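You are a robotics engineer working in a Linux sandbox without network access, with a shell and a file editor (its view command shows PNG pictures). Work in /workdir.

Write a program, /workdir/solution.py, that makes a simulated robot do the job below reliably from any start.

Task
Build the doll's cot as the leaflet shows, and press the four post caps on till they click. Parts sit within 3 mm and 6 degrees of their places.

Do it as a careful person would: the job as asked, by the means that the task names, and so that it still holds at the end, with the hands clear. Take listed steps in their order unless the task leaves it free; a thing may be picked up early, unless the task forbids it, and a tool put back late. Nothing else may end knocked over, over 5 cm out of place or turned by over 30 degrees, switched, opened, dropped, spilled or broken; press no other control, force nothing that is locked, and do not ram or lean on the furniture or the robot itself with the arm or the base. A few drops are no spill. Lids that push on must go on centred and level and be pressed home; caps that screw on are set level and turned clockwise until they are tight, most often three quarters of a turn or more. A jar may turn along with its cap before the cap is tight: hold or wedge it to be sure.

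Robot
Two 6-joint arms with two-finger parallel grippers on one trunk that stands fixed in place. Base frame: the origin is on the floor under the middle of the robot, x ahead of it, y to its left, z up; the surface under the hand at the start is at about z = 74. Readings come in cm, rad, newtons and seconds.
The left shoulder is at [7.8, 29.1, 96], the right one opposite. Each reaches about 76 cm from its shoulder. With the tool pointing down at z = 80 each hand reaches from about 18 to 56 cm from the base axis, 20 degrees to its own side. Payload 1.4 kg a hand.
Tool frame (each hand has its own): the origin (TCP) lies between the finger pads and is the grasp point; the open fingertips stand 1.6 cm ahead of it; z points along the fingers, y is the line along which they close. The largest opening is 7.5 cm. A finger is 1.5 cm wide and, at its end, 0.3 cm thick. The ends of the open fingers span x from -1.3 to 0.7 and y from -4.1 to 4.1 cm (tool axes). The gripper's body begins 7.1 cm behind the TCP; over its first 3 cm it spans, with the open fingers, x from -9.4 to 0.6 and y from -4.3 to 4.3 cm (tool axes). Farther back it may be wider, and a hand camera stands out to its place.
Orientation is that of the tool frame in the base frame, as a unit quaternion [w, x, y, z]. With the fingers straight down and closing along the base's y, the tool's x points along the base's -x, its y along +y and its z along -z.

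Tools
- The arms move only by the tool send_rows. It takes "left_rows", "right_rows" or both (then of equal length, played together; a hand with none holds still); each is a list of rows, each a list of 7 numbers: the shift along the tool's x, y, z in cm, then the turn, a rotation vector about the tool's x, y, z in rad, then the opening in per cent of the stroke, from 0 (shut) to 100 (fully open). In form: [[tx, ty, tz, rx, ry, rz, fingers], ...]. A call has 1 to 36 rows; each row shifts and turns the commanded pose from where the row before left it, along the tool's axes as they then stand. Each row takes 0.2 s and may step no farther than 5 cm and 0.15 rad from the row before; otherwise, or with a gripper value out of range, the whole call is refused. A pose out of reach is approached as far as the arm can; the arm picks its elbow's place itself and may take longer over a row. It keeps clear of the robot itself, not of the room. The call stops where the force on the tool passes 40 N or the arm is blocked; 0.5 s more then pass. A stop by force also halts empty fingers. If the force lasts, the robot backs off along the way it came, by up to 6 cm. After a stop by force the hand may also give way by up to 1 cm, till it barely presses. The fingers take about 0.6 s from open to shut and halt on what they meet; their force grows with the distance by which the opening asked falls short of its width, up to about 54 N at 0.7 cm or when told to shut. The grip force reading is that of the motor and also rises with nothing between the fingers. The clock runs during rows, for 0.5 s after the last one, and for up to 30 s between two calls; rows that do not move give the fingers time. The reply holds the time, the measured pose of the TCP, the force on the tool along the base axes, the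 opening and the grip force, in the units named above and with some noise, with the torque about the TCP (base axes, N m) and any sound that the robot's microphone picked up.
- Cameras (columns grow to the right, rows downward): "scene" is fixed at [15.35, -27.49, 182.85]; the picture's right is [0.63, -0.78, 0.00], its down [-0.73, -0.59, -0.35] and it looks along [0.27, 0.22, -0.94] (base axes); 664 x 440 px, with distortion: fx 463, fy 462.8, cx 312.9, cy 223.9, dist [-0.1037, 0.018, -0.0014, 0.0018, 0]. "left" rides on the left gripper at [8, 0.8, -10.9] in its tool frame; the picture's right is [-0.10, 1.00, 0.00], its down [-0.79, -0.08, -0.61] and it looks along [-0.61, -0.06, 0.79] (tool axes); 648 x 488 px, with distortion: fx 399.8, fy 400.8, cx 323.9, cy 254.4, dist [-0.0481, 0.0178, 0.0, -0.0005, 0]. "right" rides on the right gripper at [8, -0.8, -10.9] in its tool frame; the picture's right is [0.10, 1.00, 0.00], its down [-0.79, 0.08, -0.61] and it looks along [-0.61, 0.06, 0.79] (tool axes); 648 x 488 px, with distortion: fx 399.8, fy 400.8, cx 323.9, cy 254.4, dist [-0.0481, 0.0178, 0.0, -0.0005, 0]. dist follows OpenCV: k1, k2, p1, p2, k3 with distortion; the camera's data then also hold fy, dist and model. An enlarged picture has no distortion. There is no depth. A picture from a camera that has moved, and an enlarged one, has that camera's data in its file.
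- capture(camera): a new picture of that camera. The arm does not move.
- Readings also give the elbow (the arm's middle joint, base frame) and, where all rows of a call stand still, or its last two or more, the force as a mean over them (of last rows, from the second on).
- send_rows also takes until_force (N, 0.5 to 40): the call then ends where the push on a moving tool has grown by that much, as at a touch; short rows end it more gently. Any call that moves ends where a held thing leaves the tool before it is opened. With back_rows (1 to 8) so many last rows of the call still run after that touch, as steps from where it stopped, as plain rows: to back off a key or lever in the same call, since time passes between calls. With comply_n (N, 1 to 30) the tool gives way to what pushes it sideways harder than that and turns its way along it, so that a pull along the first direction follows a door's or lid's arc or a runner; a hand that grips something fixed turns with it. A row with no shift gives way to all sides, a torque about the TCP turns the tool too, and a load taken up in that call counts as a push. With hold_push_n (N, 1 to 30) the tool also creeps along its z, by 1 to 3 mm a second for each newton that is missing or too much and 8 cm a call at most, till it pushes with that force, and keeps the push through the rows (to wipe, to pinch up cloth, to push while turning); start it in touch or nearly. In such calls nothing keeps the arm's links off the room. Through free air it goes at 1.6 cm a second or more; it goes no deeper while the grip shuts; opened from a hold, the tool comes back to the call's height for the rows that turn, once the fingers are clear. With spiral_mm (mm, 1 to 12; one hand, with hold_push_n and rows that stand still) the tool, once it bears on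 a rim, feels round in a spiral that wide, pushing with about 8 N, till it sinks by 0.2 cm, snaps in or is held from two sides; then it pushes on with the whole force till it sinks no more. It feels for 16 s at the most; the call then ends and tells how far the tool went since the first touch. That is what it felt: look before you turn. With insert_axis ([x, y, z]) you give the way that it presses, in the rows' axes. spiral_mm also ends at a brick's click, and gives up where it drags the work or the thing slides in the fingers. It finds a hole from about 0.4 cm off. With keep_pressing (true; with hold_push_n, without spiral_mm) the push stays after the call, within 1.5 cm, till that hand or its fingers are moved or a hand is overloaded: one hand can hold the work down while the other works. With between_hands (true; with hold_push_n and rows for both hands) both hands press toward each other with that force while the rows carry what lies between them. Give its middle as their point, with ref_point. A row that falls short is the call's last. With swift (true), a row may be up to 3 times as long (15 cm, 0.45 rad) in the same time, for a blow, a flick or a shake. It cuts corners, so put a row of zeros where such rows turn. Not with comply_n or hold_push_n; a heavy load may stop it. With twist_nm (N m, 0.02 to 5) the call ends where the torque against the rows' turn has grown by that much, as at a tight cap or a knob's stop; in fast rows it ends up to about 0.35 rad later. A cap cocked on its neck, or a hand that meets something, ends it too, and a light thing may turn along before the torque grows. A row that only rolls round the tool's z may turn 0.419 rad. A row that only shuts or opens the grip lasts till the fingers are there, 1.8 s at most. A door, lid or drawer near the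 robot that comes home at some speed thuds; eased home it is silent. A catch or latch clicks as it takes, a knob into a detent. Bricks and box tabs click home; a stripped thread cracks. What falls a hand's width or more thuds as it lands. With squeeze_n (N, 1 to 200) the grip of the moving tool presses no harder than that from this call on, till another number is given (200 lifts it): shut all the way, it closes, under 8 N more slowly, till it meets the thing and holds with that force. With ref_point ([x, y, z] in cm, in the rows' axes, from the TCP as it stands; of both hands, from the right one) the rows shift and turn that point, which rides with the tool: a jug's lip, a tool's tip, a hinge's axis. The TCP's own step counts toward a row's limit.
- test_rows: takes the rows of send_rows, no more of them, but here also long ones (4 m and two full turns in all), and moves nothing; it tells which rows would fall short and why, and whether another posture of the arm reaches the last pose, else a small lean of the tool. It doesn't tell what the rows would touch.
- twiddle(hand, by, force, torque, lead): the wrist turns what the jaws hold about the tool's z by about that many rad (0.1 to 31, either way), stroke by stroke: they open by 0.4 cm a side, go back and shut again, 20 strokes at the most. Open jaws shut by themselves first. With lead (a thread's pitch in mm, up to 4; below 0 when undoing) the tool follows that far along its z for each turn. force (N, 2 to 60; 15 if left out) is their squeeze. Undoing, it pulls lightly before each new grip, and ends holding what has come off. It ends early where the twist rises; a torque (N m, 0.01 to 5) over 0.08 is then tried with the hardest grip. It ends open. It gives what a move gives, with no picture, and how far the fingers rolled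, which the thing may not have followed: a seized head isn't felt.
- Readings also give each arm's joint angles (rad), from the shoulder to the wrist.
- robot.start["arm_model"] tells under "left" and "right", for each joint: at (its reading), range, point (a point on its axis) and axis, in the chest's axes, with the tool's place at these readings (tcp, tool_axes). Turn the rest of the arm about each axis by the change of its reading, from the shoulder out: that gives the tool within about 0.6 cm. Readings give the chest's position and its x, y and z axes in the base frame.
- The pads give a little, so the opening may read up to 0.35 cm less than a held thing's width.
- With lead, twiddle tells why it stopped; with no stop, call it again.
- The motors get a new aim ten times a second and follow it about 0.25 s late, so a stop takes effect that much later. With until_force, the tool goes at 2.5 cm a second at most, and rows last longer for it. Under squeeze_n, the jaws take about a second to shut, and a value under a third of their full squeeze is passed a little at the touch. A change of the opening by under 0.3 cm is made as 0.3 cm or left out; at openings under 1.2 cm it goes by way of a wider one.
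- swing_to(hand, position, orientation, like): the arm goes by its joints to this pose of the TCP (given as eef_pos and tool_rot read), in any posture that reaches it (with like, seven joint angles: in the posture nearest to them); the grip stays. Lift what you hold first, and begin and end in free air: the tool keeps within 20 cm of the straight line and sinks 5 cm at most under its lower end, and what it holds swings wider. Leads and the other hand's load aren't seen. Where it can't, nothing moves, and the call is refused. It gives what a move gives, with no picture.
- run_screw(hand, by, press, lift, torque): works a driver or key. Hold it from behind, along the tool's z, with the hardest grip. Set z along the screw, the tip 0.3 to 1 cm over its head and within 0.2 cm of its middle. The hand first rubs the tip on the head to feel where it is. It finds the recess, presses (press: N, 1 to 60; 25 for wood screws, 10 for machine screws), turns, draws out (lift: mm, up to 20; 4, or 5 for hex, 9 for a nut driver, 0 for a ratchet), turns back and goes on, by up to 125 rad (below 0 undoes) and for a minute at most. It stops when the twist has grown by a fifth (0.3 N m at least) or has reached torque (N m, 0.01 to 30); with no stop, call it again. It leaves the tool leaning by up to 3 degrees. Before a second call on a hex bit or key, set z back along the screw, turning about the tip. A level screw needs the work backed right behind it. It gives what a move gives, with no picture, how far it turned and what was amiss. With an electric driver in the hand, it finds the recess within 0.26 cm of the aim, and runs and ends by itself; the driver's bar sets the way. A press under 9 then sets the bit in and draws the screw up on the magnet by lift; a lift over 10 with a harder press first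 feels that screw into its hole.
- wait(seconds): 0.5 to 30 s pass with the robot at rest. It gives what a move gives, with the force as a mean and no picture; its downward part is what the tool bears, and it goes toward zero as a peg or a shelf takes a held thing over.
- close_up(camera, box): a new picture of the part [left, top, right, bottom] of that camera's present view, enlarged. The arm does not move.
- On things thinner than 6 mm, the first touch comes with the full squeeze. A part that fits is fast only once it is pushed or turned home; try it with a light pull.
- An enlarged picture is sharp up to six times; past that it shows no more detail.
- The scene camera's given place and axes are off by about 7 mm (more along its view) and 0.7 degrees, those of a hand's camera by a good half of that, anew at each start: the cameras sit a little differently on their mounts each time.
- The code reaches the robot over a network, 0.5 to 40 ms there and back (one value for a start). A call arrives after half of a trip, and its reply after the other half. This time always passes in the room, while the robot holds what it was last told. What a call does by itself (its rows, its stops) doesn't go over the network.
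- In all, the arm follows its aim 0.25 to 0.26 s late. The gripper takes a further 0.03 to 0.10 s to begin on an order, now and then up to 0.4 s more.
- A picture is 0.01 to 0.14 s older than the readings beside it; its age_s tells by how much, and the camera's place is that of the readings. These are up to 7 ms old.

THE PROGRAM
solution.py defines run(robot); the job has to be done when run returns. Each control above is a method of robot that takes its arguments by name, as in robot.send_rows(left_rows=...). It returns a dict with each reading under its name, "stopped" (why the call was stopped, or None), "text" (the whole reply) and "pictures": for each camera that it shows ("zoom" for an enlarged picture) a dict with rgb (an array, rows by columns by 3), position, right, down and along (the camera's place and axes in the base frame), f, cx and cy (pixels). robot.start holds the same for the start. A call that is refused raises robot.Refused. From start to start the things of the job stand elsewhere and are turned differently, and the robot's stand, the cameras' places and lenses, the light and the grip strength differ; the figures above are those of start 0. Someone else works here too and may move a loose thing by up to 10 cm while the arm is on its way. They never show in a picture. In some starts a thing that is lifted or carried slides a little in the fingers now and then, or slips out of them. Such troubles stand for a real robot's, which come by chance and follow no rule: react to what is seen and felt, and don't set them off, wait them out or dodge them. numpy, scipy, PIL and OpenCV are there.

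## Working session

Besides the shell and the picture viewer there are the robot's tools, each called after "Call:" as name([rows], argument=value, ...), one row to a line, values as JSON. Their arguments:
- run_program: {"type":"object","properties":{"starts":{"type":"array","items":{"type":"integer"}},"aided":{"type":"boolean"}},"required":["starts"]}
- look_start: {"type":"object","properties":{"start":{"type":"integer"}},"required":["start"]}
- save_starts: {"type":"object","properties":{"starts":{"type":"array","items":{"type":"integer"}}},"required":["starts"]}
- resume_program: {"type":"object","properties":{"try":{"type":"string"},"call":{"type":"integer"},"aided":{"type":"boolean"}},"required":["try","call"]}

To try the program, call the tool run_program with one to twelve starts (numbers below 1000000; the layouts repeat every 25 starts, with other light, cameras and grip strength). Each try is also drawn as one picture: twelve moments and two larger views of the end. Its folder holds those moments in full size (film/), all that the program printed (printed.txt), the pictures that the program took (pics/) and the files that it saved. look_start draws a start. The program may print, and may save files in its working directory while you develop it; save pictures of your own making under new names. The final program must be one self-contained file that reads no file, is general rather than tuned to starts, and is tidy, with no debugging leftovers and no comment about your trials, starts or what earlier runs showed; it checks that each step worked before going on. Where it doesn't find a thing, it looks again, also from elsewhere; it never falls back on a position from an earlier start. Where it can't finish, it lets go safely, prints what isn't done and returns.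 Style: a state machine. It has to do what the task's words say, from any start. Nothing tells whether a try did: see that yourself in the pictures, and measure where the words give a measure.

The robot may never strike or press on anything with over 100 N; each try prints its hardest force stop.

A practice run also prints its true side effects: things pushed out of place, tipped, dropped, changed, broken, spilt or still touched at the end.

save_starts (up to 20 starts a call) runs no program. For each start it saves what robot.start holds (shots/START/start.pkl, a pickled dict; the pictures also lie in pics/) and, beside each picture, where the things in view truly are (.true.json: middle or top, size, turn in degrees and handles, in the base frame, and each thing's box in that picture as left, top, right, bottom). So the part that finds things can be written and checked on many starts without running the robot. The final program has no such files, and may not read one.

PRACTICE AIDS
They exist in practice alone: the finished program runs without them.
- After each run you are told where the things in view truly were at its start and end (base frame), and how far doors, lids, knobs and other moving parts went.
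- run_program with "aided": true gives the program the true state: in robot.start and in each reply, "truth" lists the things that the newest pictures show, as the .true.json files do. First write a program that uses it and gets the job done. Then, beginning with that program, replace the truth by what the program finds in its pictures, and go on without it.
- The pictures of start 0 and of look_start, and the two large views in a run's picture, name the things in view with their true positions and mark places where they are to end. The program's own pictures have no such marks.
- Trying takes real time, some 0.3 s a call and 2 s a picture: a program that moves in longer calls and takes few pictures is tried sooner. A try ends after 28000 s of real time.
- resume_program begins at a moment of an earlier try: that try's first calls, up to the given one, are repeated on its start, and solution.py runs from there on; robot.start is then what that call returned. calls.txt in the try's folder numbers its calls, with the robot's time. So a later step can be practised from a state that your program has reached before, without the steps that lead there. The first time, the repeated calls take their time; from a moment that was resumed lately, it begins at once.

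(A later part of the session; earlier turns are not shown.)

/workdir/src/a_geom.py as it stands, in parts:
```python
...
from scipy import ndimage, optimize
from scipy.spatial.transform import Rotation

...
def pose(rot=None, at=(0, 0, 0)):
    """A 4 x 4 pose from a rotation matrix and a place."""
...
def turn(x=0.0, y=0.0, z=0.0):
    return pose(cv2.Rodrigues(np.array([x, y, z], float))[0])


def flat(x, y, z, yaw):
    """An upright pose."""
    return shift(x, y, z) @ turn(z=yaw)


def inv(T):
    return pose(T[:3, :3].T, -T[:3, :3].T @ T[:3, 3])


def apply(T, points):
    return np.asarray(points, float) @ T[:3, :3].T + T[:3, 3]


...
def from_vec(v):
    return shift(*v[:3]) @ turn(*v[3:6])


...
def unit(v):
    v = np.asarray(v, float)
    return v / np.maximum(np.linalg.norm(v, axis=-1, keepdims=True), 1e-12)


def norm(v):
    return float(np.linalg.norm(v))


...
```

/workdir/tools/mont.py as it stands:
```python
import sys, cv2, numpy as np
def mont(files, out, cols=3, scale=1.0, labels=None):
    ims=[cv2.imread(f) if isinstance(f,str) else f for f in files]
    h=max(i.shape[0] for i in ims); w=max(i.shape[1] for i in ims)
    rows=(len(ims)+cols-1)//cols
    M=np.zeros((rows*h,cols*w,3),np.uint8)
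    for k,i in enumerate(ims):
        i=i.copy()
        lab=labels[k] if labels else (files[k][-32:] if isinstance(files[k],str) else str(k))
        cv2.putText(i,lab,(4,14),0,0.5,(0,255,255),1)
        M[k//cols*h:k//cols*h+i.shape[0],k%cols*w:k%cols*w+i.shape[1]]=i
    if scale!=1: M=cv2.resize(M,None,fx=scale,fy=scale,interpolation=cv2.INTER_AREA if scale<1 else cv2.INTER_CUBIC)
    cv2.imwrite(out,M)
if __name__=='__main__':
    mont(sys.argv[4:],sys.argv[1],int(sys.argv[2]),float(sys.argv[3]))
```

Call:
run_program(starts=[0,25,7,19], aided=true)

```text
start 0: the program ran to its end; ended at 33 s after 33 calls; force stops 0; side effects: none; picture: runs/007_start0/film.png
truly, at the start (base frame, cm): cot frame middle [44.6, -11.2, 82.0], turned -93.0 degrees; bed slat middle [55.6, -32.3, 74.5], turned -122.0 degrees; bed slat middle [30.4, -31.4, 74.5], turned -132.0 degrees; bed slat middle [70.0, -45.5, 74.5], turned -161.0 degrees; headboard middle [57.3, 23.2, 80.2], turned -55.0 degrees; footboard middle [61.7, 17.0, 78.7], turned -55.0 degrees; cot spindle middle [33.5, 26.5, 80.6], turned 166.0 degrees; cot spindle middle [32.4, 22.2, 80.6], turned 166.0 degrees; cot spindle middle [31.3, 17.8, 80.6], turned 166.0 degrees; cot spindle middle [30.2, 13.4, 80.6], turned 166.0 degrees; cot spindle middle [38.3, 25.3, 80.6], turned 166.0 degrees; cot spindle middle [37.2, 21.0, 80.6], turned 166.0 degrees; cot spindle middle [36.1, 16.6, 80.6], turned 166.0 degrees; cot spindle middle [35.1, 12.2, 80.6], turned 166.0 degrees; top rail middle [38.2, -39.8, 74.7], turned -90.0 degrees; top rail middle [43.4, -44.4, 74.7], turned -96.0 degrees
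truly, at the end (base frame, cm): cot frame middle [44.6, -11.2, 82.0], turned -93.0 degrees; bed slat middle [55.6, -32.3, 74.5], turned -122.0 degrees; bed slat middle [30.4, -31.4, 74.5], turned -132.0 degrees; bed slat middle [70.0, -45.5, 74.5], turned -161.0 degrees; headboard middle [57.3, 23.2, 80.2], turned -55.0 degrees; footboard middle [61.7, 17.0, 78.7], turned -55.0 degrees; cot spindle middle [33.5, 26.5, 80.6], turned 166.0 degrees; cot spindle middle [32.4, 22.2, 80.6], turned 166.0 degrees; cot spindle middle [31.3, 17.8, 80.6], turned 166.0 degrees; cot spindle middle [30.2, 13.4, 80.6], turned 166.0 degrees; cot spindle middle [38.3, 25.3, 80.6], turned 166.0 degrees; cot spindle middle [37.2, 21.0, 80.6], turned 166.0 degrees; cot spindle middle [36.1, 16.6, 80.6], turned 166.0 degrees; cot spindle middle [35.1, 12.2, 80.6], turned 166.0 degrees; top rail middle [38.2, -39.8, 74.7], turned -90.0 degrees; top rail middle [43.4, -44.4, 74.7], turned -96.0 degrees
{'name': 'cot frame', 'centre': [44.6, -11.2, 82.0], 'size': [26.0, 15.0, 16.0], 'yaw': -93.0, 'tilt': 0, 'foot_top_z': [74.0, 90.0]}
skip 6 0 104
skip 2 0 97
skip 0 0 96
skip 0 0 96
[ 0.417  0.197 -0.119  0.002  0.008  0.004] [-4.4, -1.5, -3.5]
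[ 0.311 -0.477 -0.29   0.018 -0.01   0.005] [-5.7, -6.1, -3.8]
[ 0.302  0.144 -0.05   0.008 -0.007 -0.027] [-0.6, 0.2, -0.8]
[ 0.108 -0.248  0.239  0.006  0.013  0.03 ] [2.1, 0.2, -0.3]
[ 0.154  0.049 -0.089 -0.007 -0.004 -0.016] [2.8, 1.9, 0.3]
[-0.015  0.188 -0.645  0.006 -0.016  0.003] [-8.1, -5.3, -3.7]
[-0.608 -0.043  0.4    0.     0.008 -0.003] [5.0, 2.6, 2.7]
[ 0.41  -0.068 -0.6   -0.003  0.002  0.002] [0.6, 0.8, 2.0]

start 25: the program ran to its end; ended at 38 s after 33 calls; force stops 0; side effects: none; picture: runs/007_start25/film.png
truly, at the start (base frame, cm): cot frame middle [44.6, -11.2, 82.0], turned -93.0 degrees; bed slat middle [55.6, -32.3, 74.5], turned -122.0 degrees; bed slat middle [30.4, -31.4, 74.5], turned -132.0 degrees; bed slat middle [70.0, -45.5, 74.5], turned -161.0 degrees; headboard middle [57.3, 23.2, 80.2], turned -55.0 degrees; footboard middle [61.7, 17.0, 78.7], turned -55.0 degrees; cot spindle middle [33.5, 26.5, 80.6], turned 166.0 degrees; cot spindle middle [32.4, 22.2, 80.6], turned 166.0 degrees; cot spindle middle [31.3, 17.8, 80.6], turned 166.0 degrees; cot spindle middle [30.2, 13.4, 80.6], turned 166.0 degrees; cot spindle middle [38.3, 25.3, 80.6], turned 166.0 degrees; cot spindle middle [37.2, 20.9, 80.6], turned 166.0 degrees; cot spindle middle [36.2, 16.6, 80.6], turned 166.0 degrees; cot spindle middle [35.1, 12.2, 80.6], turned 166.0 degrees; top rail middle [38.2, -39.8, 74.7], turned -90.0 degrees; top rail middle [43.4, -44.5, 74.7], turned -96.0 degrees
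truly, at the end (base frame, cm): cot frame middle [44.6, -11.2, 82.0], turned -93.0 degrees; bed slat middle [55.6, -32.3, 74.5], turned -122.0 degrees; bed slat middle [30.4, -31.4, 74.5], turned -132.0 degrees; bed slat middle [70.0, -45.5, 74.5], turned -161.0 degrees; headboard middle [57.3, 23.2, 80.2], turned -55.0 degrees; footboard middle [61.7, 17.0, 78.7], turned -55.0 degrees; cot spindle middle [33.5, 26.5, 80.6], turned 166.0 degrees; cot spindle middle [32.4, 22.2, 80.6], turned 166.0 degrees; cot spindle middle [31.3, 17.8, 80.6], turned 166.0 degrees; cot spindle middle [30.2, 13.4, 80.6], turned 166.0 degrees; cot spindle middle [38.3, 25.3, 80.6], turned 166.0 degrees; cot spindle middle [37.2, 20.9, 80.6], turned 166.0 degrees; cot spindle middle [36.2, 16.6, 80.6], turned 166.0 degrees; cot spindle middle [35.1, 12.2, 80.6], turned 166.0 degrees; top rail middle [38.2, -39.8, 74.7], turned -90.0 degrees; top rail middle [43.4, -44.5, 74.7], turned -96.0 degrees
{'name': 'cot frame', 'centre': [44.6, -11.2, 82.0], 'size': [26.0, 15.0, 16.0], 'yaw': -93.0, 'tilt': 0, 'foot_top_z': [74.0, 90.0]}
skip 6 0 104
skip 2 0 97
skip 0 0 96
skip 0 0 96
[ 0.375 -0.098 -0.137 -0.002  0.005  0.001] [-1.1, -0.8, -0.9]
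[-0.099 -0.341 -0.11   0.008 -0.003  0.013] [-0.2, -1.8, 0.2]
[ 0.194  0.312  0.07   0.002 -0.008 -0.023] [5.0, 0.9, 2.1]
[ 0.317 -0.34   0.111  0.005  0.009  0.025] [5.2, 0.8, 2.1]
[ 0.135  0.204  0.    -0.008  0.004 -0.014] [1.1, -0.1, -0.4]
[-0.008  0.285 -0.963  0.005 -0.021  0.007] [-8.4, -5.4, -3.8]
[-0.908 -0.433  0.53   0.003  0.003  0.002] [4.5, 2.8, 1.5]
[ 0.508  0.02  -0.654 -0.002  0.008 -0.006] [-6.6, -4.7, -7.6]

start 7: the program ran to its end; ended at 44 s after 22 calls; force stops 0; side effects: none; picture: runs/007_start7/film.png
truly, at the start (base frame, cm): cot frame middle [38.5, -9.7, 82.0], turned -94.0 degrees; bed slat middle [58.4, -7.5, 74.5], turned 168.0 degrees; bed slat middle [56.9, -35.8, 74.5], turned 170.0 degrees; bed slat middle [53.0, -50.9, 74.5], turned -176.0 degrees; headboard middle [53.5, 18.1, 80.2], turned -99.0 degrees; footboard middle [52.3, 10.6, 78.7], turned -99.0 degrees; cot spindle middle [31.6, 33.2, 80.6], turned 168.0 degrees; cot spindle middle [30.7, 28.8, 80.6], turned 168.0 degrees; cot spindle middle [29.8, 24.4, 80.6], turned 168.0 degrees; cot spindle middle [28.8, 20.0, 80.6], turned 168.0 degrees; cot spindle middle [36.5, 32.2, 80.6], turned 168.0 degrees; cot spindle middle [35.6, 27.8, 80.6], turned 168.0 degrees; cot spindle middle [34.6, 23.4, 80.6], turned 168.0 degrees; cot spindle middle [33.7, 19.0, 80.6], turned 168.0 degrees; top rail middle [35.7, -44.7, 74.7], turned 81.0 degrees; top rail middle [24.7, -30.7, 74.7], turned 85.0 degrees
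truly, at the end (base frame, cm): cot frame middle [38.4, -18.4, 82.0], turned -92.0 degrees; bed slat middle [58.4, -7.5, 74.5], turned 168.0 degrees; bed slat middle [56.9, -35.8, 74.5], turned 170.0 degrees; headboard middle [53.5, 18.1, 80.2], turned -99.0 degrees; footboard middle [52.3, 10.6, 78.7], turned -99.0 degrees; cot spindle middle [31.6, 33.2, 80.6], turned 168.0 degrees; cot spindle middle [30.7, 28.8, 80.6], turned 168.0 degrees; cot spindle middle [29.8, 24.4, 80.6], turned 168.0 degrees; cot spindle middle [28.8, 20.0, 80.6], turned 168.0 degrees; cot spindle middle [36.5, 32.2, 80.6], turned 168.0 degrees; cot spindle middle [35.6, 27.8, 80.6], turned 168.0 degrees; cot spindle middle [34.6, 23.4, 80.6], turned 168.0 degrees; cot spindle middle [33.7, 19.0, 80.6], turned 168.0 degrees; top rail middle [35.7, -44.7, 74.7], turned 81.0 degrees; top rail middle [24.7, -30.7, 74.7], turned 85.0 degrees; post cap middle [60.5, -17.0, 75.2], turned 112.0 degrees
{'name': 'cot frame', 'centre': [38.5, -9.7, 82.0], 'size': [26.0, 15.0, 16.0], 'yaw': -94.0, 'tilt': 0, 'foot_top_z': [74.0, 90.0]}
skip 6 0 104
skip 2 0 97
[-0.08   0.452 -0.25   0.     0.006  0.005] [-4.8, -2.5, -2.5]
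[-0.233  0.03  -0.08  -0.011 -0.004 -0.018] [2.4, 1.4, 1.5]
[-0.055 -0.203  0.467  0.005  0.021  0.027] [1.2, -0.1, 0.9]
[-0.043  0.18  -0.45   0.022 -0.006 -0.004] [-1.0, -2.1, -0.8]
[ 0.382  0.247  0.07   0.007 -0.008 -0.026] [0.8, 0.6, 0.2]
[ 0.171 -0.367  0.251  0.006  0.012  0.025] [3.9, 0.3, 1.9]
[-0.144  0.247 -0.154 -0.014 -0.001 -0.016] [3.2, 0.8, 0.9]
[ 0.693 -0.111 -0.423  0.01  -0.012  0.006] [-6.1, -2.9, -2.8]
[-0.931  0.051 -0.03   0.004  0.001  0.001] [3.4, 2.8, 1.0]
[ 0.915 -0.067 -0.192 -0.006  0.015 -0.001] [-0.7, 0.4, -2.5]

start 19: the program ran to its end; ended at 44 s after 24 calls; force stops 0; side effects: none; picture: runs/007_start19/film.png
truly, at the start (base frame, cm): cot frame middle [41.3, -18.4, 82.0], turned 0.0 degrees; bed slat middle [45.5, -34.3, 74.5], turned -52.0 degrees; bed slat middle [39.3, -65.0, 74.5], turned -22.0 degrees; bed slat middle [49.9, -46.9, 74.5], turned -79.0 degrees; headboard middle [51.4, 19.0, 80.2], turned -86.0 degrees; footboard middle [51.9, 11.5, 78.7], turned -86.0 degrees; cot spindle middle [33.5, 24.5, 80.6], turned 165.0 degrees; cot spindle middle [32.4, 20.2, 80.6], turned 165.0 degrees; cot spindle middle [31.2, 15.8, 80.6], turned 165.0 degrees; cot spindle middle [30.0, 11.5, 80.6], turned 165.0 degrees; cot spindle middle [38.3, 23.2, 80.6], turned 165.0 degrees; cot spindle middle [37.2, 18.9, 80.6], turned 165.0 degrees; cot spindle middle [36.0, 14.5, 80.6], turned 165.0 degrees; cot spindle middle [34.9, 10.2, 80.6], turned 165.0 degrees; top rail middle [31.5, -48.8, 74.7], turned -91.0 degrees; top rail middle [36.1, -43.4, 74.7], turned -87.0 degrees
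truly, at the end (base frame, cm): cot frame middle [41.3, -18.4, 82.0], turned 0.0 degrees; bed slat middle [45.5, -34.3, 74.5], turned -52.0 degrees; bed slat middle [39.3, -65.0, 74.5], turned -22.0 degrees; bed slat middle [49.9, -46.9, 74.5], turned -79.0 degrees; headboard middle [51.4, 19.0, 80.2], turned -86.0 degrees; footboard middle [51.9, 11.5, 78.7], turned -86.0 degrees; cot spindle middle [33.5, 24.5, 80.6], turned 165.0 degrees; cot spindle middle [32.4, 20.2, 80.6], turned 165.0 degrees; cot spindle middle [31.2, 15.8, 80.6], turned 165.0 degrees; cot spindle middle [30.0, 11.5, 80.6], turned 165.0 degrees; cot spindle middle [38.3, 23.2, 80.6], turned 165.0 degrees; cot spindle middle [37.2, 18.9, 80.6], turned 165.0 degrees; cot spindle middle [36.0, 14.5, 80.6], turned 165.0 degrees; cot spindle middle [34.9, 10.2, 80.6], turned 165.0 degrees; top rail middle [31.5, -48.8, 74.7], turned -91.0 degrees; top rail middle [36.1, -43.4, 74.7], turned -87.0 degrees
{'name': 'cot frame', 'centre': [41.3, -18.4, 82.0], 'size': [26.0, 15.0, 16.0], 'yaw': 0.0, 'tilt': 0, 'foot_top_z': [74.0, 90.0]}
skip 6 0 104
[ 0.277  0.15  -0.29  -0.002 -0.     0.006] [-3.9, -0.8, -1.3]
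[-0.019 -0.313  0.71  -0.012  0.011  0.008] [-0.8, -0.7, -0.4]
[ 0.062  0.294  0.11  -0.003 -0.003 -0.028] [2.6, 0.1, 0.2]
[ 0.103 -0.245 -0.367  0.007 -0.     0.024] [3.4, 0.7, 1.0]
[-0.012  0.175 -0.31   0.018 -0.006  0.003] [-4.3, -3.8, -1.8]
[ 0.294  0.177 -0.13   0.003 -0.007 -0.032] [-3.1, 0.1, -2.0]
[-0.029 -0.273  0.134  0.003  0.015  0.029] [4.5, -0.4, 2.1]
[ 0.163  0.149 -0.113 -0.014 -0.003 -0.015] [2.2, 0.1, 0.3]
[ 0.368  0.009 -0.362  0.015 -0.002  0.007] [-5.9, -2.5, -2.6]
[-0.869 -0.24   0.3    0.001 -0.008 -0.006] [1.9, 1.1, 1.7]
[ 0.891 -0.127 -0.475 -0.005  0.013 -0.004] [-4.4, -1.7, -5.2]
```

```bash
cd /workdir; ls runs; ls -la --time-style=full-iso runs/00[7-9]*/film.png runs/01*/film.png; cat runs/*_start0/printed.txt
```

```text
002_start1
004_start8
006_start8
007_start0
007_start19
007_start25
007_start7
-rw-r--r-- 1 agent agent  981413 1970-01-01 00:00:00.000000000 +0000 runs/007_start0/film.png
-rw-r--r-- 1 agent agent 1097873 1970-01-01 00:00:00.000000000 +0000 runs/007_start19/film.png
-rw-r--r-- 1 agent agent 1207137 1970-01-01 00:00:00.000000000 +0000 runs/007_start25/film.png
-rw-r--r-- 1 agent agent 1173788 1970-01-01 00:00:00.000000000 +0000 runs/007_start7/film.png
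{'name': 'cot frame', 'centre': [44.6, -11.2, 82.0], 'size': [26.0, 15.0, 16.0], 'yaw': -93.0, 'tilt': 0, 'foot_top_z': [74.0, 90.0]}
skip 6 0 104
skip 2 0 97
skip 0 0 96
skip 0 0 96
[ 0.417  0.197 -0.119  0.002  0.008  0.004] [-4.4, -1.5, -3.5]
[ 0.311 -0.477 -0.29   0.018 -0.01   0.005] [-5.7, -6.1, -3.8]
[ 0.302  0.144 -0.05   0.008 -0.007 -0.027] [-0.6, 0.2, -0.8]
[ 0.108 -0.248  0.239  0.006  0.013  0.03 ] [2.1, 0.2, -0.3]
[ 0.154  0.049 -0.089 -0.007 -0.004 -0.016] [2.8, 1.9, 0.3]
[-0.015  0.188 -0.645  0.006 -0.016  0.003] [-8.1, -5.3, -3.7]
[-0.608 -0.043  0.4    0.     0.008 -0.003] [5.0, 2.6, 2.7]
[ 0.41  -0.068 -0.6   -0.003  0.002  0.002] [0.6, 0.8, 2.0]ls: cannot access 'runs/01*/film.png': No such file or directory
```

```bash
cd /workdir; R=runs/007_start0/pics; ls $R/*.png | tr '\n' ' '; python3 tools/mont.py view/a.png 3 1 $(ls $R/*.png | grep -v 000_ | head -12)
```

```text
runs/007_start0/pics/000_left.png runs/007_start0/pics/000_right.png runs/007_start0/pics/000_scene.png runs/007_start0/pics/004_right.png runs/007_start0/pics/005_zoom.png runs/007_start0/pics/006_zoom.png runs/007_start0/pics/007_zoom.png runs/007_start0/pics/009_right.png runs/007_start0/pics/010_zoom.png runs/007_start0/pics/011_zoom.png runs/007_start0/pics/012_zoom.png runs/007_start0/pics/016_right.png runs/007_start0/pics/017_zoom.png runs/007_start0/pics/018_zoom.png runs/007_start0/pics/019_zoom.png runs/007_start0/pics/022_right.png runs/007_start0/pics/023_zoom.png runs/007_start0/pics/024_zoom.png runs/007_start0/pics/025_zoom.png runs/007_start0/pics/027_right.png runs/007_start0/pics/028_zoom.png runs/007_start0/pics/029_zoom.png runs/007_start0/pics/030_zoom.png runs/007_start0/pics/032_right.png runs/007_start0/pics/035_right.png runs/007_start0/pics/037_right.png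 
```

View /workdir/view/a.png

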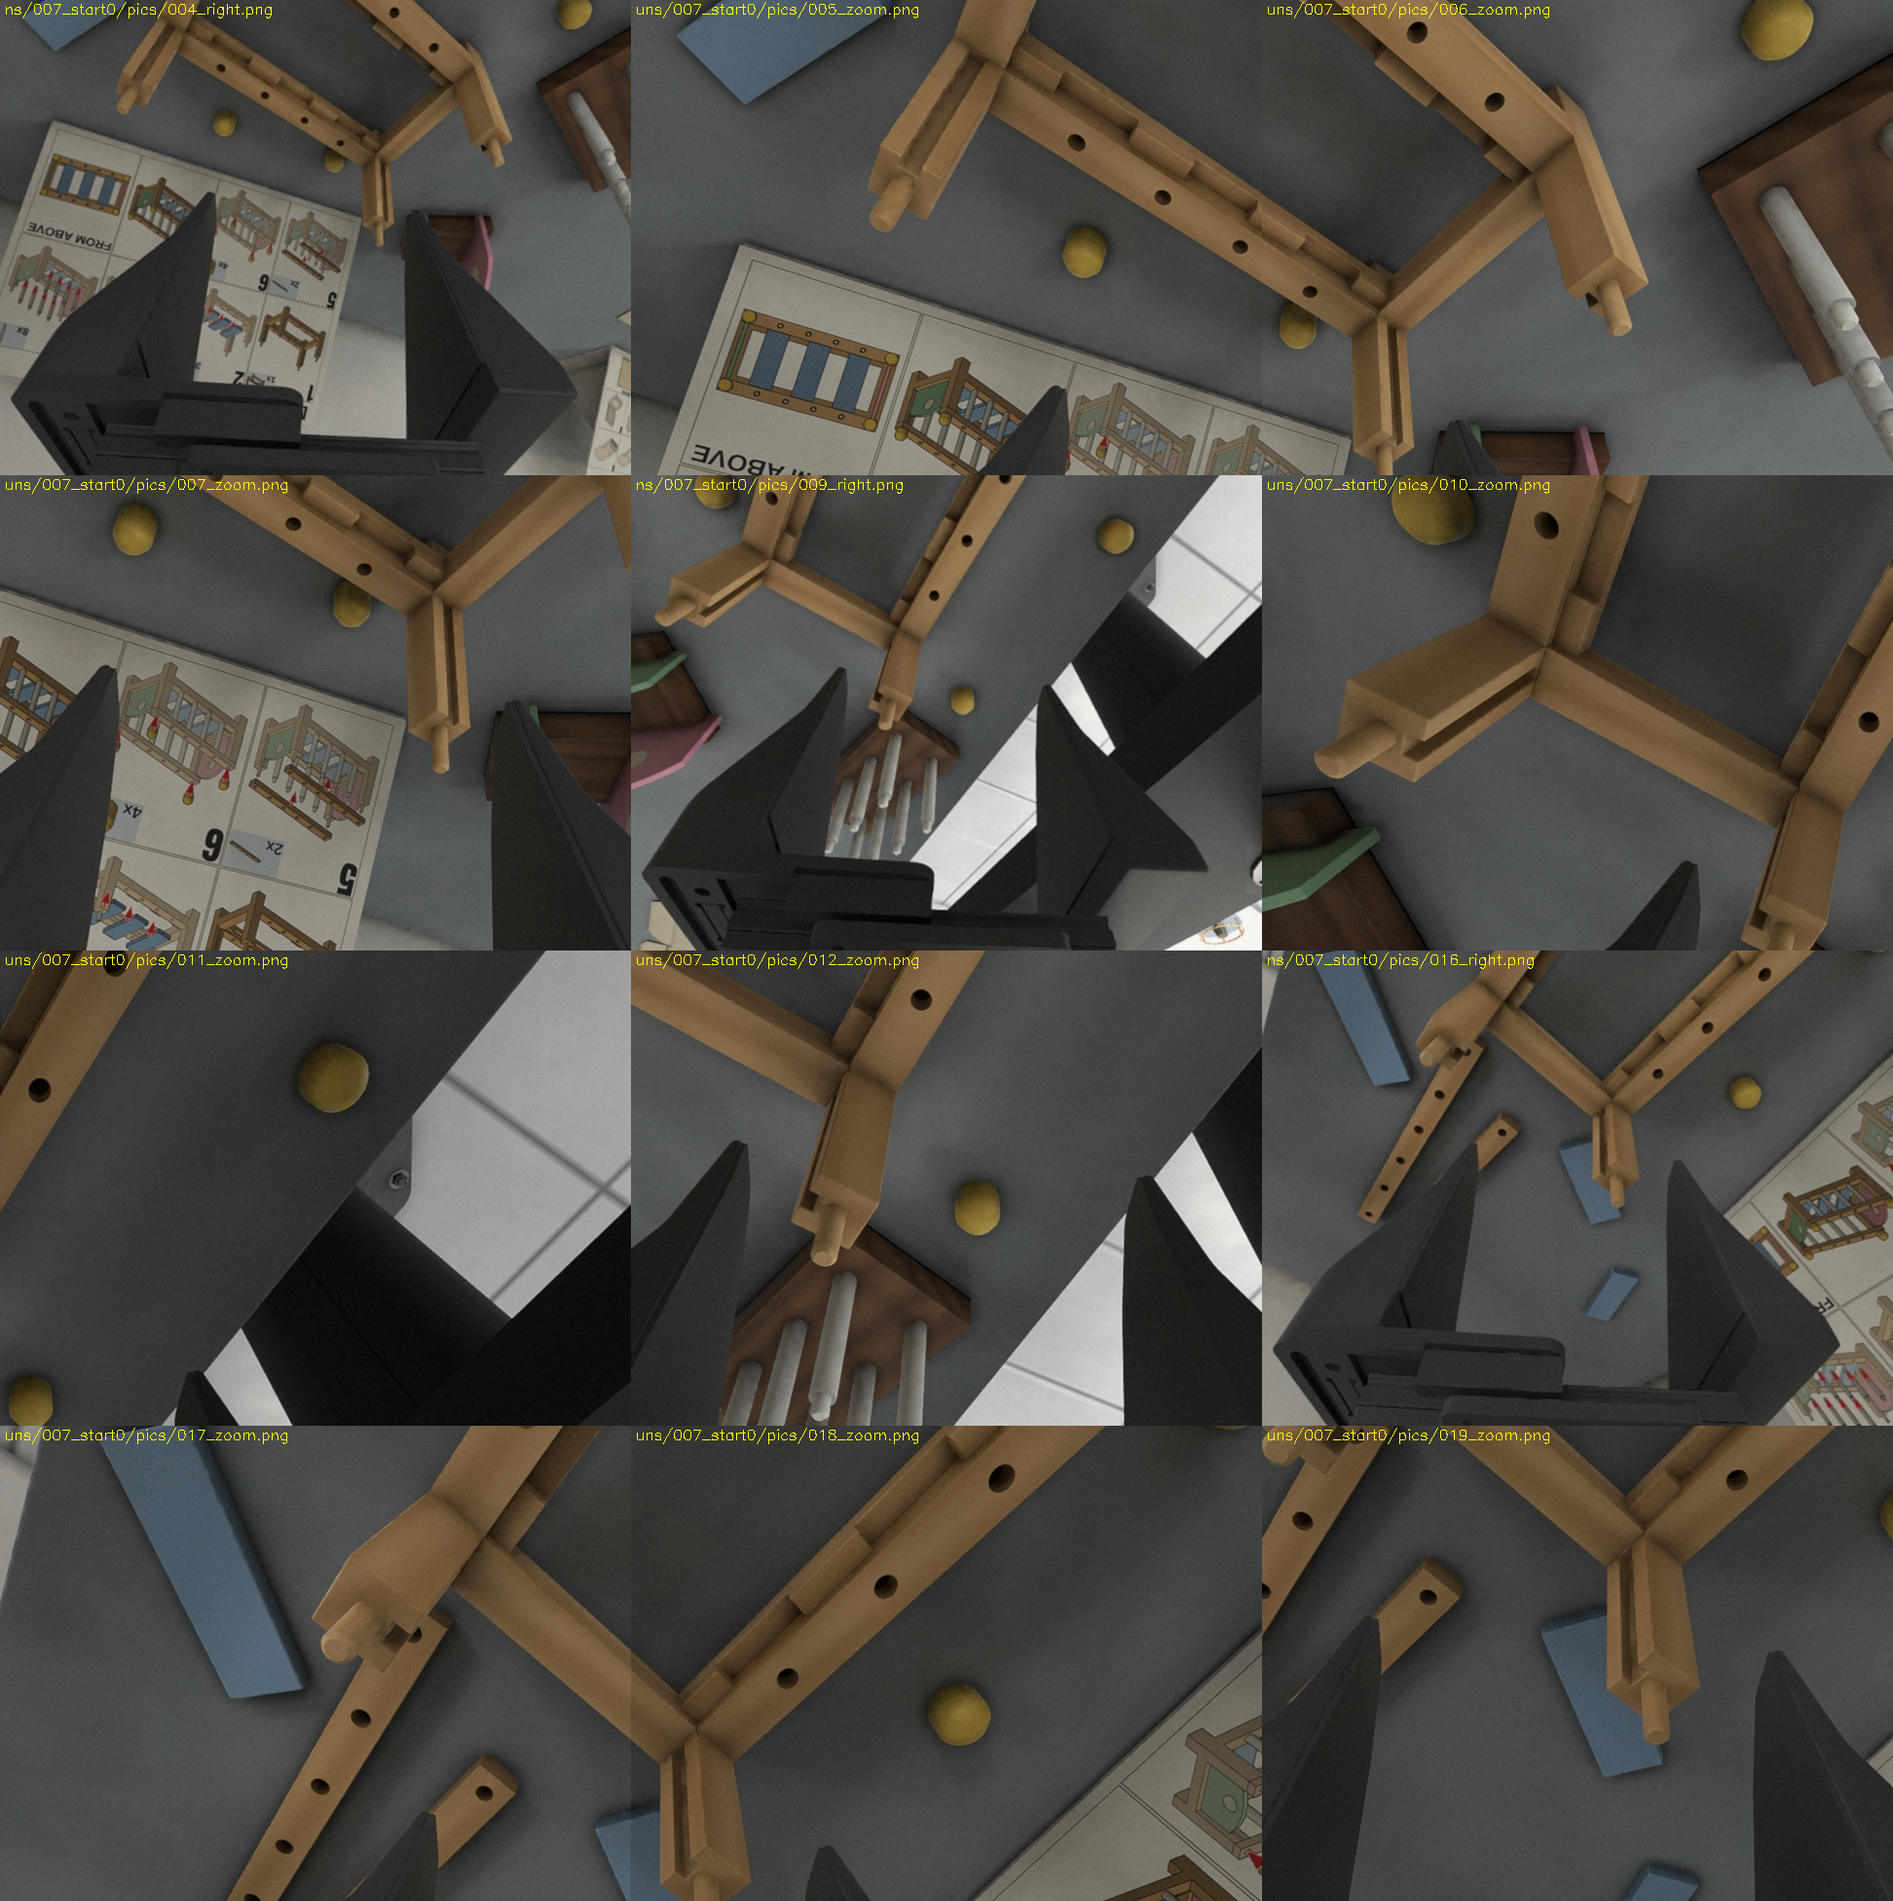

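```bash
cd /workdir; python3 - <<'E'
import cv2,numpy as np,pickle,json
import sys; sys.path.insert(0,'tools')
from mont import mont
# colour statistics: log chroma plots for several hand pictures
ims=[]
for s in [0,1,2,3,4,5,6,7,8,9,10,11]:
    P=np.zeros((400,400,3),np.uint8)+255
    for c in ['left','right']:
        im=cv2.GaussianBlur(cv2.imread(f'shots/{s}/pics/000_{c}.png').astype(np.float32),(0,0),1.2)
        g=np.hypot(cv2.Sobel(im,-1,1,0),cv2.Sobel(im,-1,0,1)).max(2)
        px=im[g<25]; l=np.log(px+6)
        a=l[:,2]-l[:,0]; b=l[:,1]-(l[:,0]+l[:,2])/2
        u=np.clip(140+a*130,0,399).astype(int); v=np.clip(230-b*260,0,399).astype(int)
        P[v,u]=px
    for a in np.arange(-1,2.1,0.5): cv2.line(P,(int(140+a*130),0),(int(140+a*130),399),(200,200,200) if a else (0,0,255),1)
    for b in np.arange(-0.5,0.8,0.25): cv2.line(P,(0,int(230-b*260)),(399,int(230-b*260)),(200,200,200) if b else (0,0,255),1)
    ims.append(P)
mont(ims,'view/a.png',4,1.0)
E
```

```text
(no output)
```

View /workdir/view/a.png

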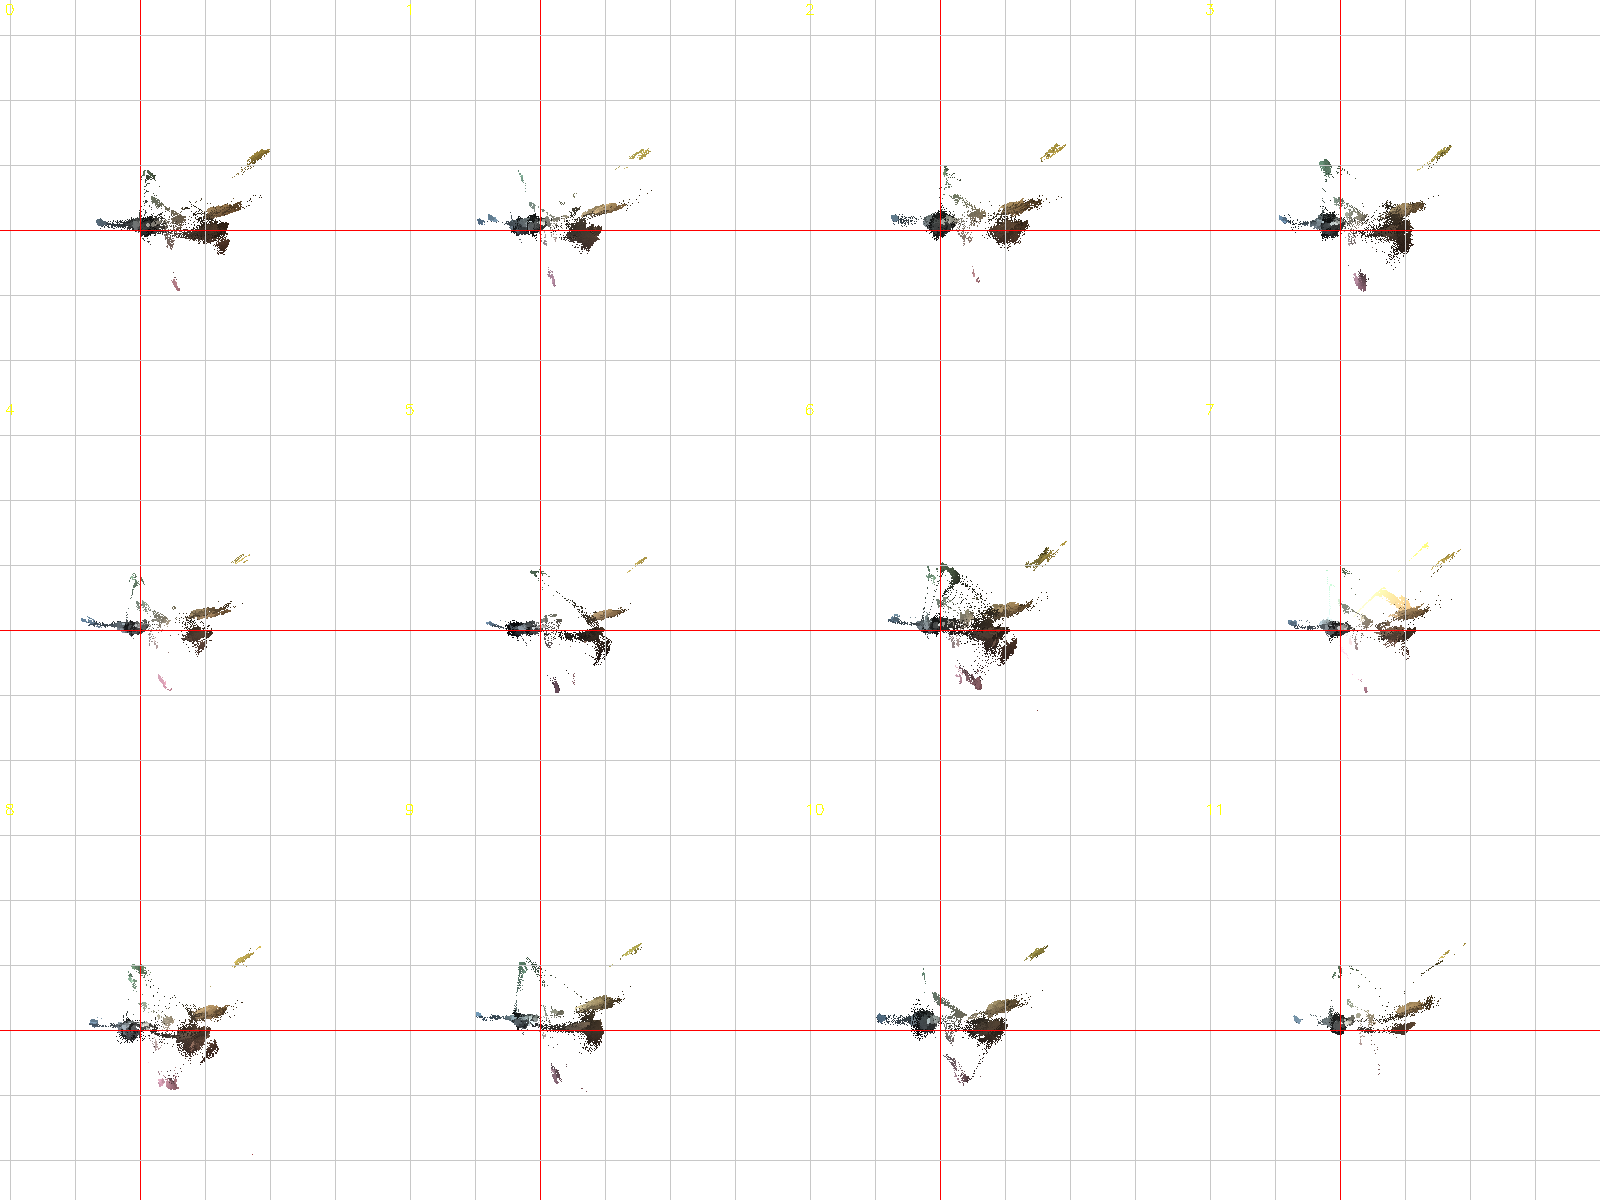

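```bash
cd /workdir; sed -i 's/^from scipy.spatial.transform import Rotation/from scipy.spatial import ConvexHull\nfrom scipy.spatial.transform import Rotation/' src/a_geom.py
cat > src/b_solid.py <<'E'


# ---------------------------------------------------------------- solids

WOOD, HOLE, BLUE, YELLOW, PINK, GREEN, WHITE, BROWN, METAL = range(9)
NOTHING = -1


class Solid:
    """A convex piece of one material, with sample points along its edges."""

    def __init__(self, corners, material, drawn=True, pitch=0.3):
        corners = np.asarray(corners, float)
        hull = ConvexHull(corners)
        self.material, self.corners = material, corners[hull.vertices]
        self.planes = np.unique(np.round(hull.equations, 5) + 0.0, axis=0)
        self.middle = (corners.min(0) + corners.max(0)) / 2
        self.radius = np.linalg.norm(corners - self.middle, axis=1).max()
        samples = []
        for face, (simplex, others) in enumerate(zip(hull.simplices, hull.neighbors)):
            for k, other in enumerate(others):
                n0, n1 = hull.equations[face, :3], hull.equations[other, :3]
                if drawn and other > face and n0 @ n1 < 0.99995:
                    a, b = corners[np.delete(simplex, k)]
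                    count = max(1, round(norm(b - a) / pitch))
                    samples += [np.r_[a + (b - a) * (i + 0.5) / count, unit(b - a), n0, n1] for i in range(count)]
        self.samples = np.array(samples).reshape(-1, 12)

    def depth(self, origin, rays):
        """How far each unit ray runs before it meets the solid."""
        out = np.full(len(rays), np.inf)
        to_middle = self.middle - origin
        near = np.flatnonzero(to_middle @ to_middle - (rays @ to_middle) ** 2 < self.radius ** 2)
        if len(near):
            slope = rays[near] @ self.planes[:, :3].T
            slope[np.abs(slope) < 1e-9] = 1e-9
            t = -(self.planes[:, :3] @ origin + self.planes[:, 3]) / slope
            enter, leave = np.where(slope < 0, t, 0).max(1), np.where(slope > 0, t, np.inf).min(1)
            out[near] = np.where(enter < leave, enter, np.inf)
        return out

    def gap(self, points):
        """A lower bound on each point's distance from the solid."""
        return (points @ self.planes[:, :3].T + self.planes[:, 3]).max(-1)


class Body:
    """A rigid thing made of solids."""

    def __init__(self, solids):
        self.solids = solids
        self.samples = np.vstack([s.samples for s in solids])
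        self.materials = np.concatenate([np.full(len(s.samples), s.material) for s in solids])
        self.corners = np.vstack([s.corners for s in solids])


def box(xs, ys, zs, material, **options):
    return Solid(list(itertools.product(xs, ys, zs)), material, **options)


def round_solid(x, y, profile, material, sides=20, **options):
    """An upright solid of revolution from (radius, height) pairs."""
    a = np.arange(sides) * 2 * math.pi / sides
    grow = 2 / (1 + math.cos(math.pi / sides))
    rings = [np.c_[x + r * grow * np.cos(a), y + r * grow * np.sin(a), np.full(sides, z)] for r, z in profile]
    return Solid(np.vstack(rings), material, **options)


def hole(x, y, z, radius):
    return round_solid(x, y, [(radius, z - 0.02), (radius, z + 0.004)], HOLE, sides=14)


def cast(scene, rays):
    """Depth and material of what each ray from the camera meets in a list of (body, pose in the camera)."""
    depth, material = np.full(len(rays), np.inf), np.full(len(rays), NOTHING)
    for body, T in scene:
        origin, local = inv(T)[:3, 3], rays @ T[:3, :3]
        for solid in body.solids:
            d = solid.depth(origin, local)
            material[d < depth] = solid.material
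            depth = np.minimum(depth, d)
    return depth, material
E
cat > src/d_pic.py <<'E'


# ---------------------------------------------------------------- pictures


def ramp(value, zero, one):
    return np.clip((value - zero) / (one - zero), 0, 1)


def chroma(rgb):
    """Warmth (red over blue), greenness and brightness, all logarithmic."""
    r, g, b = np.moveaxis(np.log(np.maximum(rgb, 0) + 6), -1, 0)
    return r - b, g - (r + b) / 2, (r + g + b) / 3


class Picture:
    """A picture with its lens; `read` is the camera's pose as the robot gives it."""

    def __init__(self, data, grey=None):
        self.rgb = np.asarray(data["rgb"], np.float32)
        self.height, self.width = self.rgb.shape[:2]
        self.f = np.array([data["f"], data.get("fy", data["f"])], float)
        self.centre = np.array([data["cx"], data["cy"]], float)
        self.dist = np.asarray(data.get("dist", np.zeros(5)), float)
        axes = np.c_[data["right"], data["down"], data["along"]]
        self.read = pose(Rotation.from_matrix(axes).as_matrix(), data["position"])
        self.grey = self.find_grey() if grey is None else grey

    def find_grey(self):
        """The colour cast, taken from the many grey things in view."""
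        warm, green, bright = chroma(cv2.resize(self.rgb, None, fx=0.2, fy=0.2, interpolation=cv2.INTER_AREA))
        grey = np.array([-0.08, 0.02])
        for width in (0.3, 0.15, 0.12):
            near = (abs(warm - grey[0]) < width) & (abs(green - grey[1]) < 0.08) & (bright < 5.4)
            if near.any():
                grey = np.array([np.median(warm[near]), np.median(green[near])])
        return grey

    def bend(self, xy):
        k1, k2, p1, p2, k3 = self.dist
        x, y = xy[..., 0], xy[..., 1]
        r2 = np.minimum(x * x + y * y, 2.0)
        k = 1 + r2 * (k1 + r2 * (k2 + r2 * k3))
        return np.stack([x * k + 2 * p1 * x * y + p2 * (r2 + 2 * x * x),
                         y * k + 2 * p2 * x * y + p1 * (r2 + 2 * y * y)], -1)

    def project(self, points):
        return self.bend(points[..., :2] / np.maximum(points[..., 2:], 0.5)) * self.f + self.centre

    def rays(self, pixels):
        bent = (np.asarray(pixels, float) - self.centre) / self.f
        xy = bent.copy()
        for _ in range(6):
            xy += bent - self.bend(xy)
        return unit(np.concatenate([xy, np.ones_like(xy[..., :1])], -1))

    def inside(self, pixels, margin=0.0):
        return ((pixels >= margin) & (pixels <= [self.width - 1 - margin, self.height - 1 - margin])).all(-1)

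    def sample(self, pixels):
        at = np.asarray(pixels, np.float32)
        return cv2.remap(self.rgb, at[..., 0], at[..., 1], cv2.INTER_CUBIC, borderMode=cv2.BORDER_REPLICATE)

    def likeness(self, material, rgb):
        """Grows by about one from the surroundings to the material."""
        warm, green, bright = chroma(rgb)
        warm, green = warm - self.grey[0], green - self.grey[1]
        if material == WOOD:
            return ramp(warm, 0.12, 0.45) * ramp(green, -0.1, -0.02)
        if material == BROWN:
            return ramp(warm, 0.1, 0.35) * ramp(green, -0.2, -0.12)
        if material == BLUE:
            return ramp(warm, -0.1, -0.27)
        if material == YELLOW:
            return ramp(warm, 0.2, 0.5) * ramp(green - 0.15 * warm, 0.03, 0.09)
        if material == PINK:
            return ramp(green, -0.06, -0.16)
        if material == GREEN:
            return ramp(green - 0.3 * np.maximum(warm, 0), 0.05, 0.14)
        tint = np.minimum(np.hypot(np.maximum(abs(warm) - 0.1, 0), 2 * np.maximum(abs(green) - 0.03, 0)), 0.5)
        if material == WHITE:
            return 1.6 * bright - 2.5 * tint
        if material == METAL:
            return -1.6 * bright - 2.0 * tint
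        return -1.2 * bright

    def mask(self, material):
        return self.likeness(material, cv2.GaussianBlur(self.rgb, (0, 0), 0.8))


class Outline:
    """The visible silhouette points of one body of a scene, and where the picture shows them."""

    def __init__(self, picture, scene, index, most=700):
        body, T = scene[index]
        self.picture, self.index = picture, index
        points, normals = apply(T, body.samples[:, :3]), body.samples[:, 6:].reshape(-1, 2, 3) @ T[:3, :3].T
        facing = np.einsum("nij,nj->ni", normals, points) < 0
        pixels = picture.project(points)
        keep = np.flatnonzero((facing[:, 0] != facing[:, 1]) & (points[:, 2] > 2) & picture.inside(pixels, 4))
        if len(keep) > 3 * most:
            keep = keep[np.linspace(0, len(keep) - 1, 3 * most).astype(int)]
        points, pixels = points[keep], pixels[keep]
        along = unit(picture.project(points + 0.02 * body.samples[keep, 3:6] @ T[:3, :3].T) - pixels)
        across = along[:, ::-1] * [1, -1]
        across *= np.sign(((picture.project(points + 0.02 * normals[keep].sum(1)) - pixels) * across).sum(1))[:, None]
        probes = np.vstack([pixels + d * across for d in (-0.3, -2.0, 1.0, 3.0)])
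        depth, material = (v.reshape(4, -1) for v in cast(scene, picture.rays(probes)))
        own = body.materials[keep]
        seen = (depth[0] > np.linalg.norm(points, axis=1) - 0.9) & (material[:2] == own).all(0)
        seen &= (material[2:] != own).all(0) & (depth[2:] > depth[0] - 0.9).all(0)
        self.points, self.materials = body.samples[keep[seen], :3], own[seen]
        self.pixels, self.across = pixels[seen], across[seen]
        self.found, self.targets = np.zeros(len(self.points), bool), self.pixels

    def search(self, reach):
        """Looks across each point, up to reach pixels, for the edge of its material."""
        if not len(self.points):
            return self
        step, half = 0.5, int(2 * reach) + 9
        offsets = np.arange(-half, half + 1) * step
        at = self.pixels[:, None] + offsets[:, None] * self.across[:, None]
        aside = self.across[:, None, ::-1] * [1, -1]
        rgb = sum(self.picture.sample(at + k * aside) for k in (-1, 0, 1)) / 3
        like = np.zeros(rgb.shape[:2])
        for material in np.unique(self.materials):
            like[self.materials == material] = self.picture.likeness(material, rgb[self.materials == material])
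        like = ndimage.gaussian_filter1d(like, 1.0, axis=1)
        drop = np.zeros_like(like)
        drop[:, 9:-9] = like[:, 6:-12] - like[:, 12:-6]
        drop *= self.picture.inside(at, 2)
        best = (np.tanh(drop) * np.exp(-0.5 * (offsets / (reach + 1)) ** 2)).argmax(1).clip(9, 2 * half - 9)
        rows = np.arange(len(best))
        window = rgb[rows[:, None], best[:, None] + np.arange(-7, 8)]
        contrast = unit(window[:, 1:4].mean(1) - window[:, -4:-1].mean(1))
        slope = np.maximum(-np.diff(np.einsum("nkc,nc->nk", window, contrast), axis=1), 0)
        places, middle = np.arange(-6.5, 7) * step, np.zeros(len(best))
        for _ in range(3):
            weight = slope ** 2 * np.exp(-0.5 * ((places - middle[:, None]) / 1.3) ** 2) + 1e-9
            middle = weight @ places / weight.sum(1)
        self.found = drop[rows, best] > 0.3
        self.targets = self.pixels + (offsets[best] + middle)[:, None] * self.across
        return self

    def misses(self, T):
        """How far the found edges lie from the body's outline at this pose, in pixels."""
        f = self.found
        return ((self.picture.project(apply(T, self.points[f])) - self.targets[f]) * self.across[f]).sum(1)


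class Fit:
    """Moves the first bodies of `scene_of(x)` till their outlines lie on the picture's edges.

    x starts at zero and is held there with the spreads `sigma`; `reaches` are the search widths in turn.
    """

    def __init__(self, picture, scene_of, sigma, reaches=(12, 6, 3, 2), tracked=1):
        sigma = np.asarray(sigma, float)
        self.x = np.zeros(len(sigma))
        for reach in reaches:
            scene = scene_of(self.x)
            self.outlines = [Outline(picture, scene, i).search(reach) for i in range(tracked)]
            for scale in (reach / 2, reach / 4, max(reach / 6, 0.5)):
                miss = self.misses(scene_of(self.x))
                slope = np.array([self.misses(scene_of(self.x + 1e-4 * e)) - miss for e in np.eye(len(sigma))]).T / 1e-4
                weight = 0.25 / (1 + (miss / scale) ** 2) ** 2 / max(scale, 1.0) ** 2
                self.info = slope.T @ (slope * weight[:, None]) + np.diag(sigma ** -2.0)
                self.x = self.x - np.linalg.solve(self.info, slope.T @ (weight * miss) + self.x / sigma ** 2)
        self.scene = scene_of(self.x)
        self.count = sum(len(o.points) for o in self.outlines)
        self.hits = int((abs(self.misses(self.scene)) < 1.0).sum())
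        self.share = self.hits / max(self.count, 1)

    def misses(self, scene):
        return np.concatenate([o.misses(scene[o.index][1]) for o in self.outlines])

    def spread(self):
        return np.sqrt(np.diag(np.linalg.inv(self.info)))
E
cat > tools/dbg.py <<'E'
import cv2, numpy as np, pickle, json, sys, glob
sys.path.insert(0,'/workdir/tools')
from mont import mont
np.set_printoptions(precision=3,suppress=True,linewidth=170)
def load(*names):
    ns={}
    exec(compile(''.join(open(f'/workdir/src/{n}.py').read() for n in names),'src','exec'),ns)
    return ns
def loadpic(path):
    d=json.load(open(path.replace('.png','.json'))); d['rgb']=cv2.imread(path)[:,:,::-1]; return d
def draw(ns,pic,scene,outlines=(),k=2,wire=True):
    im=cv2.resize(pic.rgb[:,:,::-1].astype(np.uint8),None,fx=k,fy=k,interpolation=cv2.INTER_CUBIC)
    P=lambda p:(int(round((p[0]+0.5)*k-0.5)),int(round((p[1]+0.5)*k-0.5)))
    if wire:
      for body,T in scene:
        if not len(body.samples): continue
        pts=ns['apply'](T,body.samples[:,:3]); px=pic.project(pts); ok=pic.inside(px)&(pts[:,2]>1)
        n=body.samples[:,6:].reshape(-1,2,3)@T[:3,:3].T; fc=np.einsum('nij,nj->ni',n,pts)<0
        ok&=(fc[:,0]!=fc[:,1])|((n[:,0]*n[:,1]).sum(1)<0.8)
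        d,_=ns['cast'](scene,ns['unit'](pts[ok])); vis=d>np.linalg.norm(pts[ok],axis=1)-0.1
        for p in px[ok][vis]: cv2.circle(im,P(p),1,(255,255,0),-1)
    for o in outlines:
        m=np.full(len(o.points),9.); m[o.found]=abs(o.misses(scene[o.index][1]))
        px=pic.project(ns['apply'](scene[o.index][1],o.points))
        for p,e in zip(px,m): cv2.circle(im,P(p),1,(0,255,0) if e<1 else (0,0,255),-1)
    return im
E
cat > tools/framefit.py <<'E'
from dbg import *
ns=load('a_geom','b_solid','d_pic'); globals().update(ns)
G=dict(px=11.9,py=6.4,pwx=1.1,pwo=1.1,pwi=1.1,ph=13.3,pinr=0.4,pinh=16.0,rt=5.2,rb=3.0,ro=7.5,ri=5.3,et=5.2,eb=3.0,eo=12.7,ei=11.1,h1=2.3,h2=6.9,hy=6.4,hr=0.45,lw=4.3,lt=3.9,lb=3.0,bt=4.7,n0=1.95,n1=4.7,n2=8.6,gw=0.4,gd=5.9,pinx=11.9,piny=6.4)
def frame(g,pitch=0.3):
    g=type('g',(),g); S=[]; o=dict(pitch=pitch)
    for sx in (-1,1):
        S.append(box((sx*g.ei,sx*g.eo),(-5.4,5.4),(g.eb,g.et),WOOD,**o))
        for sy in (-1,1):
            X=(sx*(g.px-g.pwx),sx*(g.px+g.pwx))
            S.append(box(X,(sy*(g.py-g.pwi),sy*(g.py+g.pwo)),(0,g.et),WOOD,**o))
            S.append(box(X,(sy*g.gd,sy*(g.py+g.pwo)),(g.et,g.ph),WOOD,**o))
            for k in (-1,1): S.append(box((sx*g.px+k*g.gw,sx*g.px+k*g.pwx),(sy*(g.py-g.pwi),sy*g.gd),(g.et,g.ph),WOOD,**o))
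            S.append(round_solid(sx*g.pinx,sy*g.piny,[(g.pinr,g.ph),(g.pinr,g.pinh-0.15),(g.pinr-0.15,g.pinh)],WOOD,**o))
            for h in (g.h1,g.h2): S.append(hole(sx*h,sy*g.hy,g.rt,g.hr))
            S.append(box((sx*g.n0,sx*g.n1),(sy*g.lw,sy*g.ri),(g.lt,g.bt),WOOD,**o))
            S.append(box((sx*g.n2,sx*10.8),(sy*g.lw,sy*g.ri),(g.lt,g.bt),WOOD,**o))
    for sy in (-1,1):
        S.append(box((-10.9,10.9),(sy*g.ri,sy*g.ro),(g.rb,g.rt),WOOD,**o))
        S.append(box((-10.9,10.9),(sy*g.lw,sy*g.ri),(g.lb,g.lt),WOOD,**o))
    return Body(S)
if __name__=='__main__':
    B=frame(G); ims=[]
    pic=Picture(loadpic('runs/004_start8/pics/007_zoom.png')); F=flat(42.8,-10.8,74,np.radians(82))
    T0=inv(pic.read)@F
    f=Fit(pic,lambda x:[(B,T0@from_vec(x))],[1,1,1,.01,.01,.02],(40,30,20,12,8,5,3)); print(f.x,f.share)
    cv2.imwrite('view/a.png',draw(ns,pic,f.scene,f.outlines,k=3))
E
cd /workdir; time python3 tools/framefit.py
```

```text
[-0.266  0.313  0.262  0.008  0.005 -0.012] 0.4233687405159332
real	0m1.171s
user	0m1.059s
sys	0m0.148s
```

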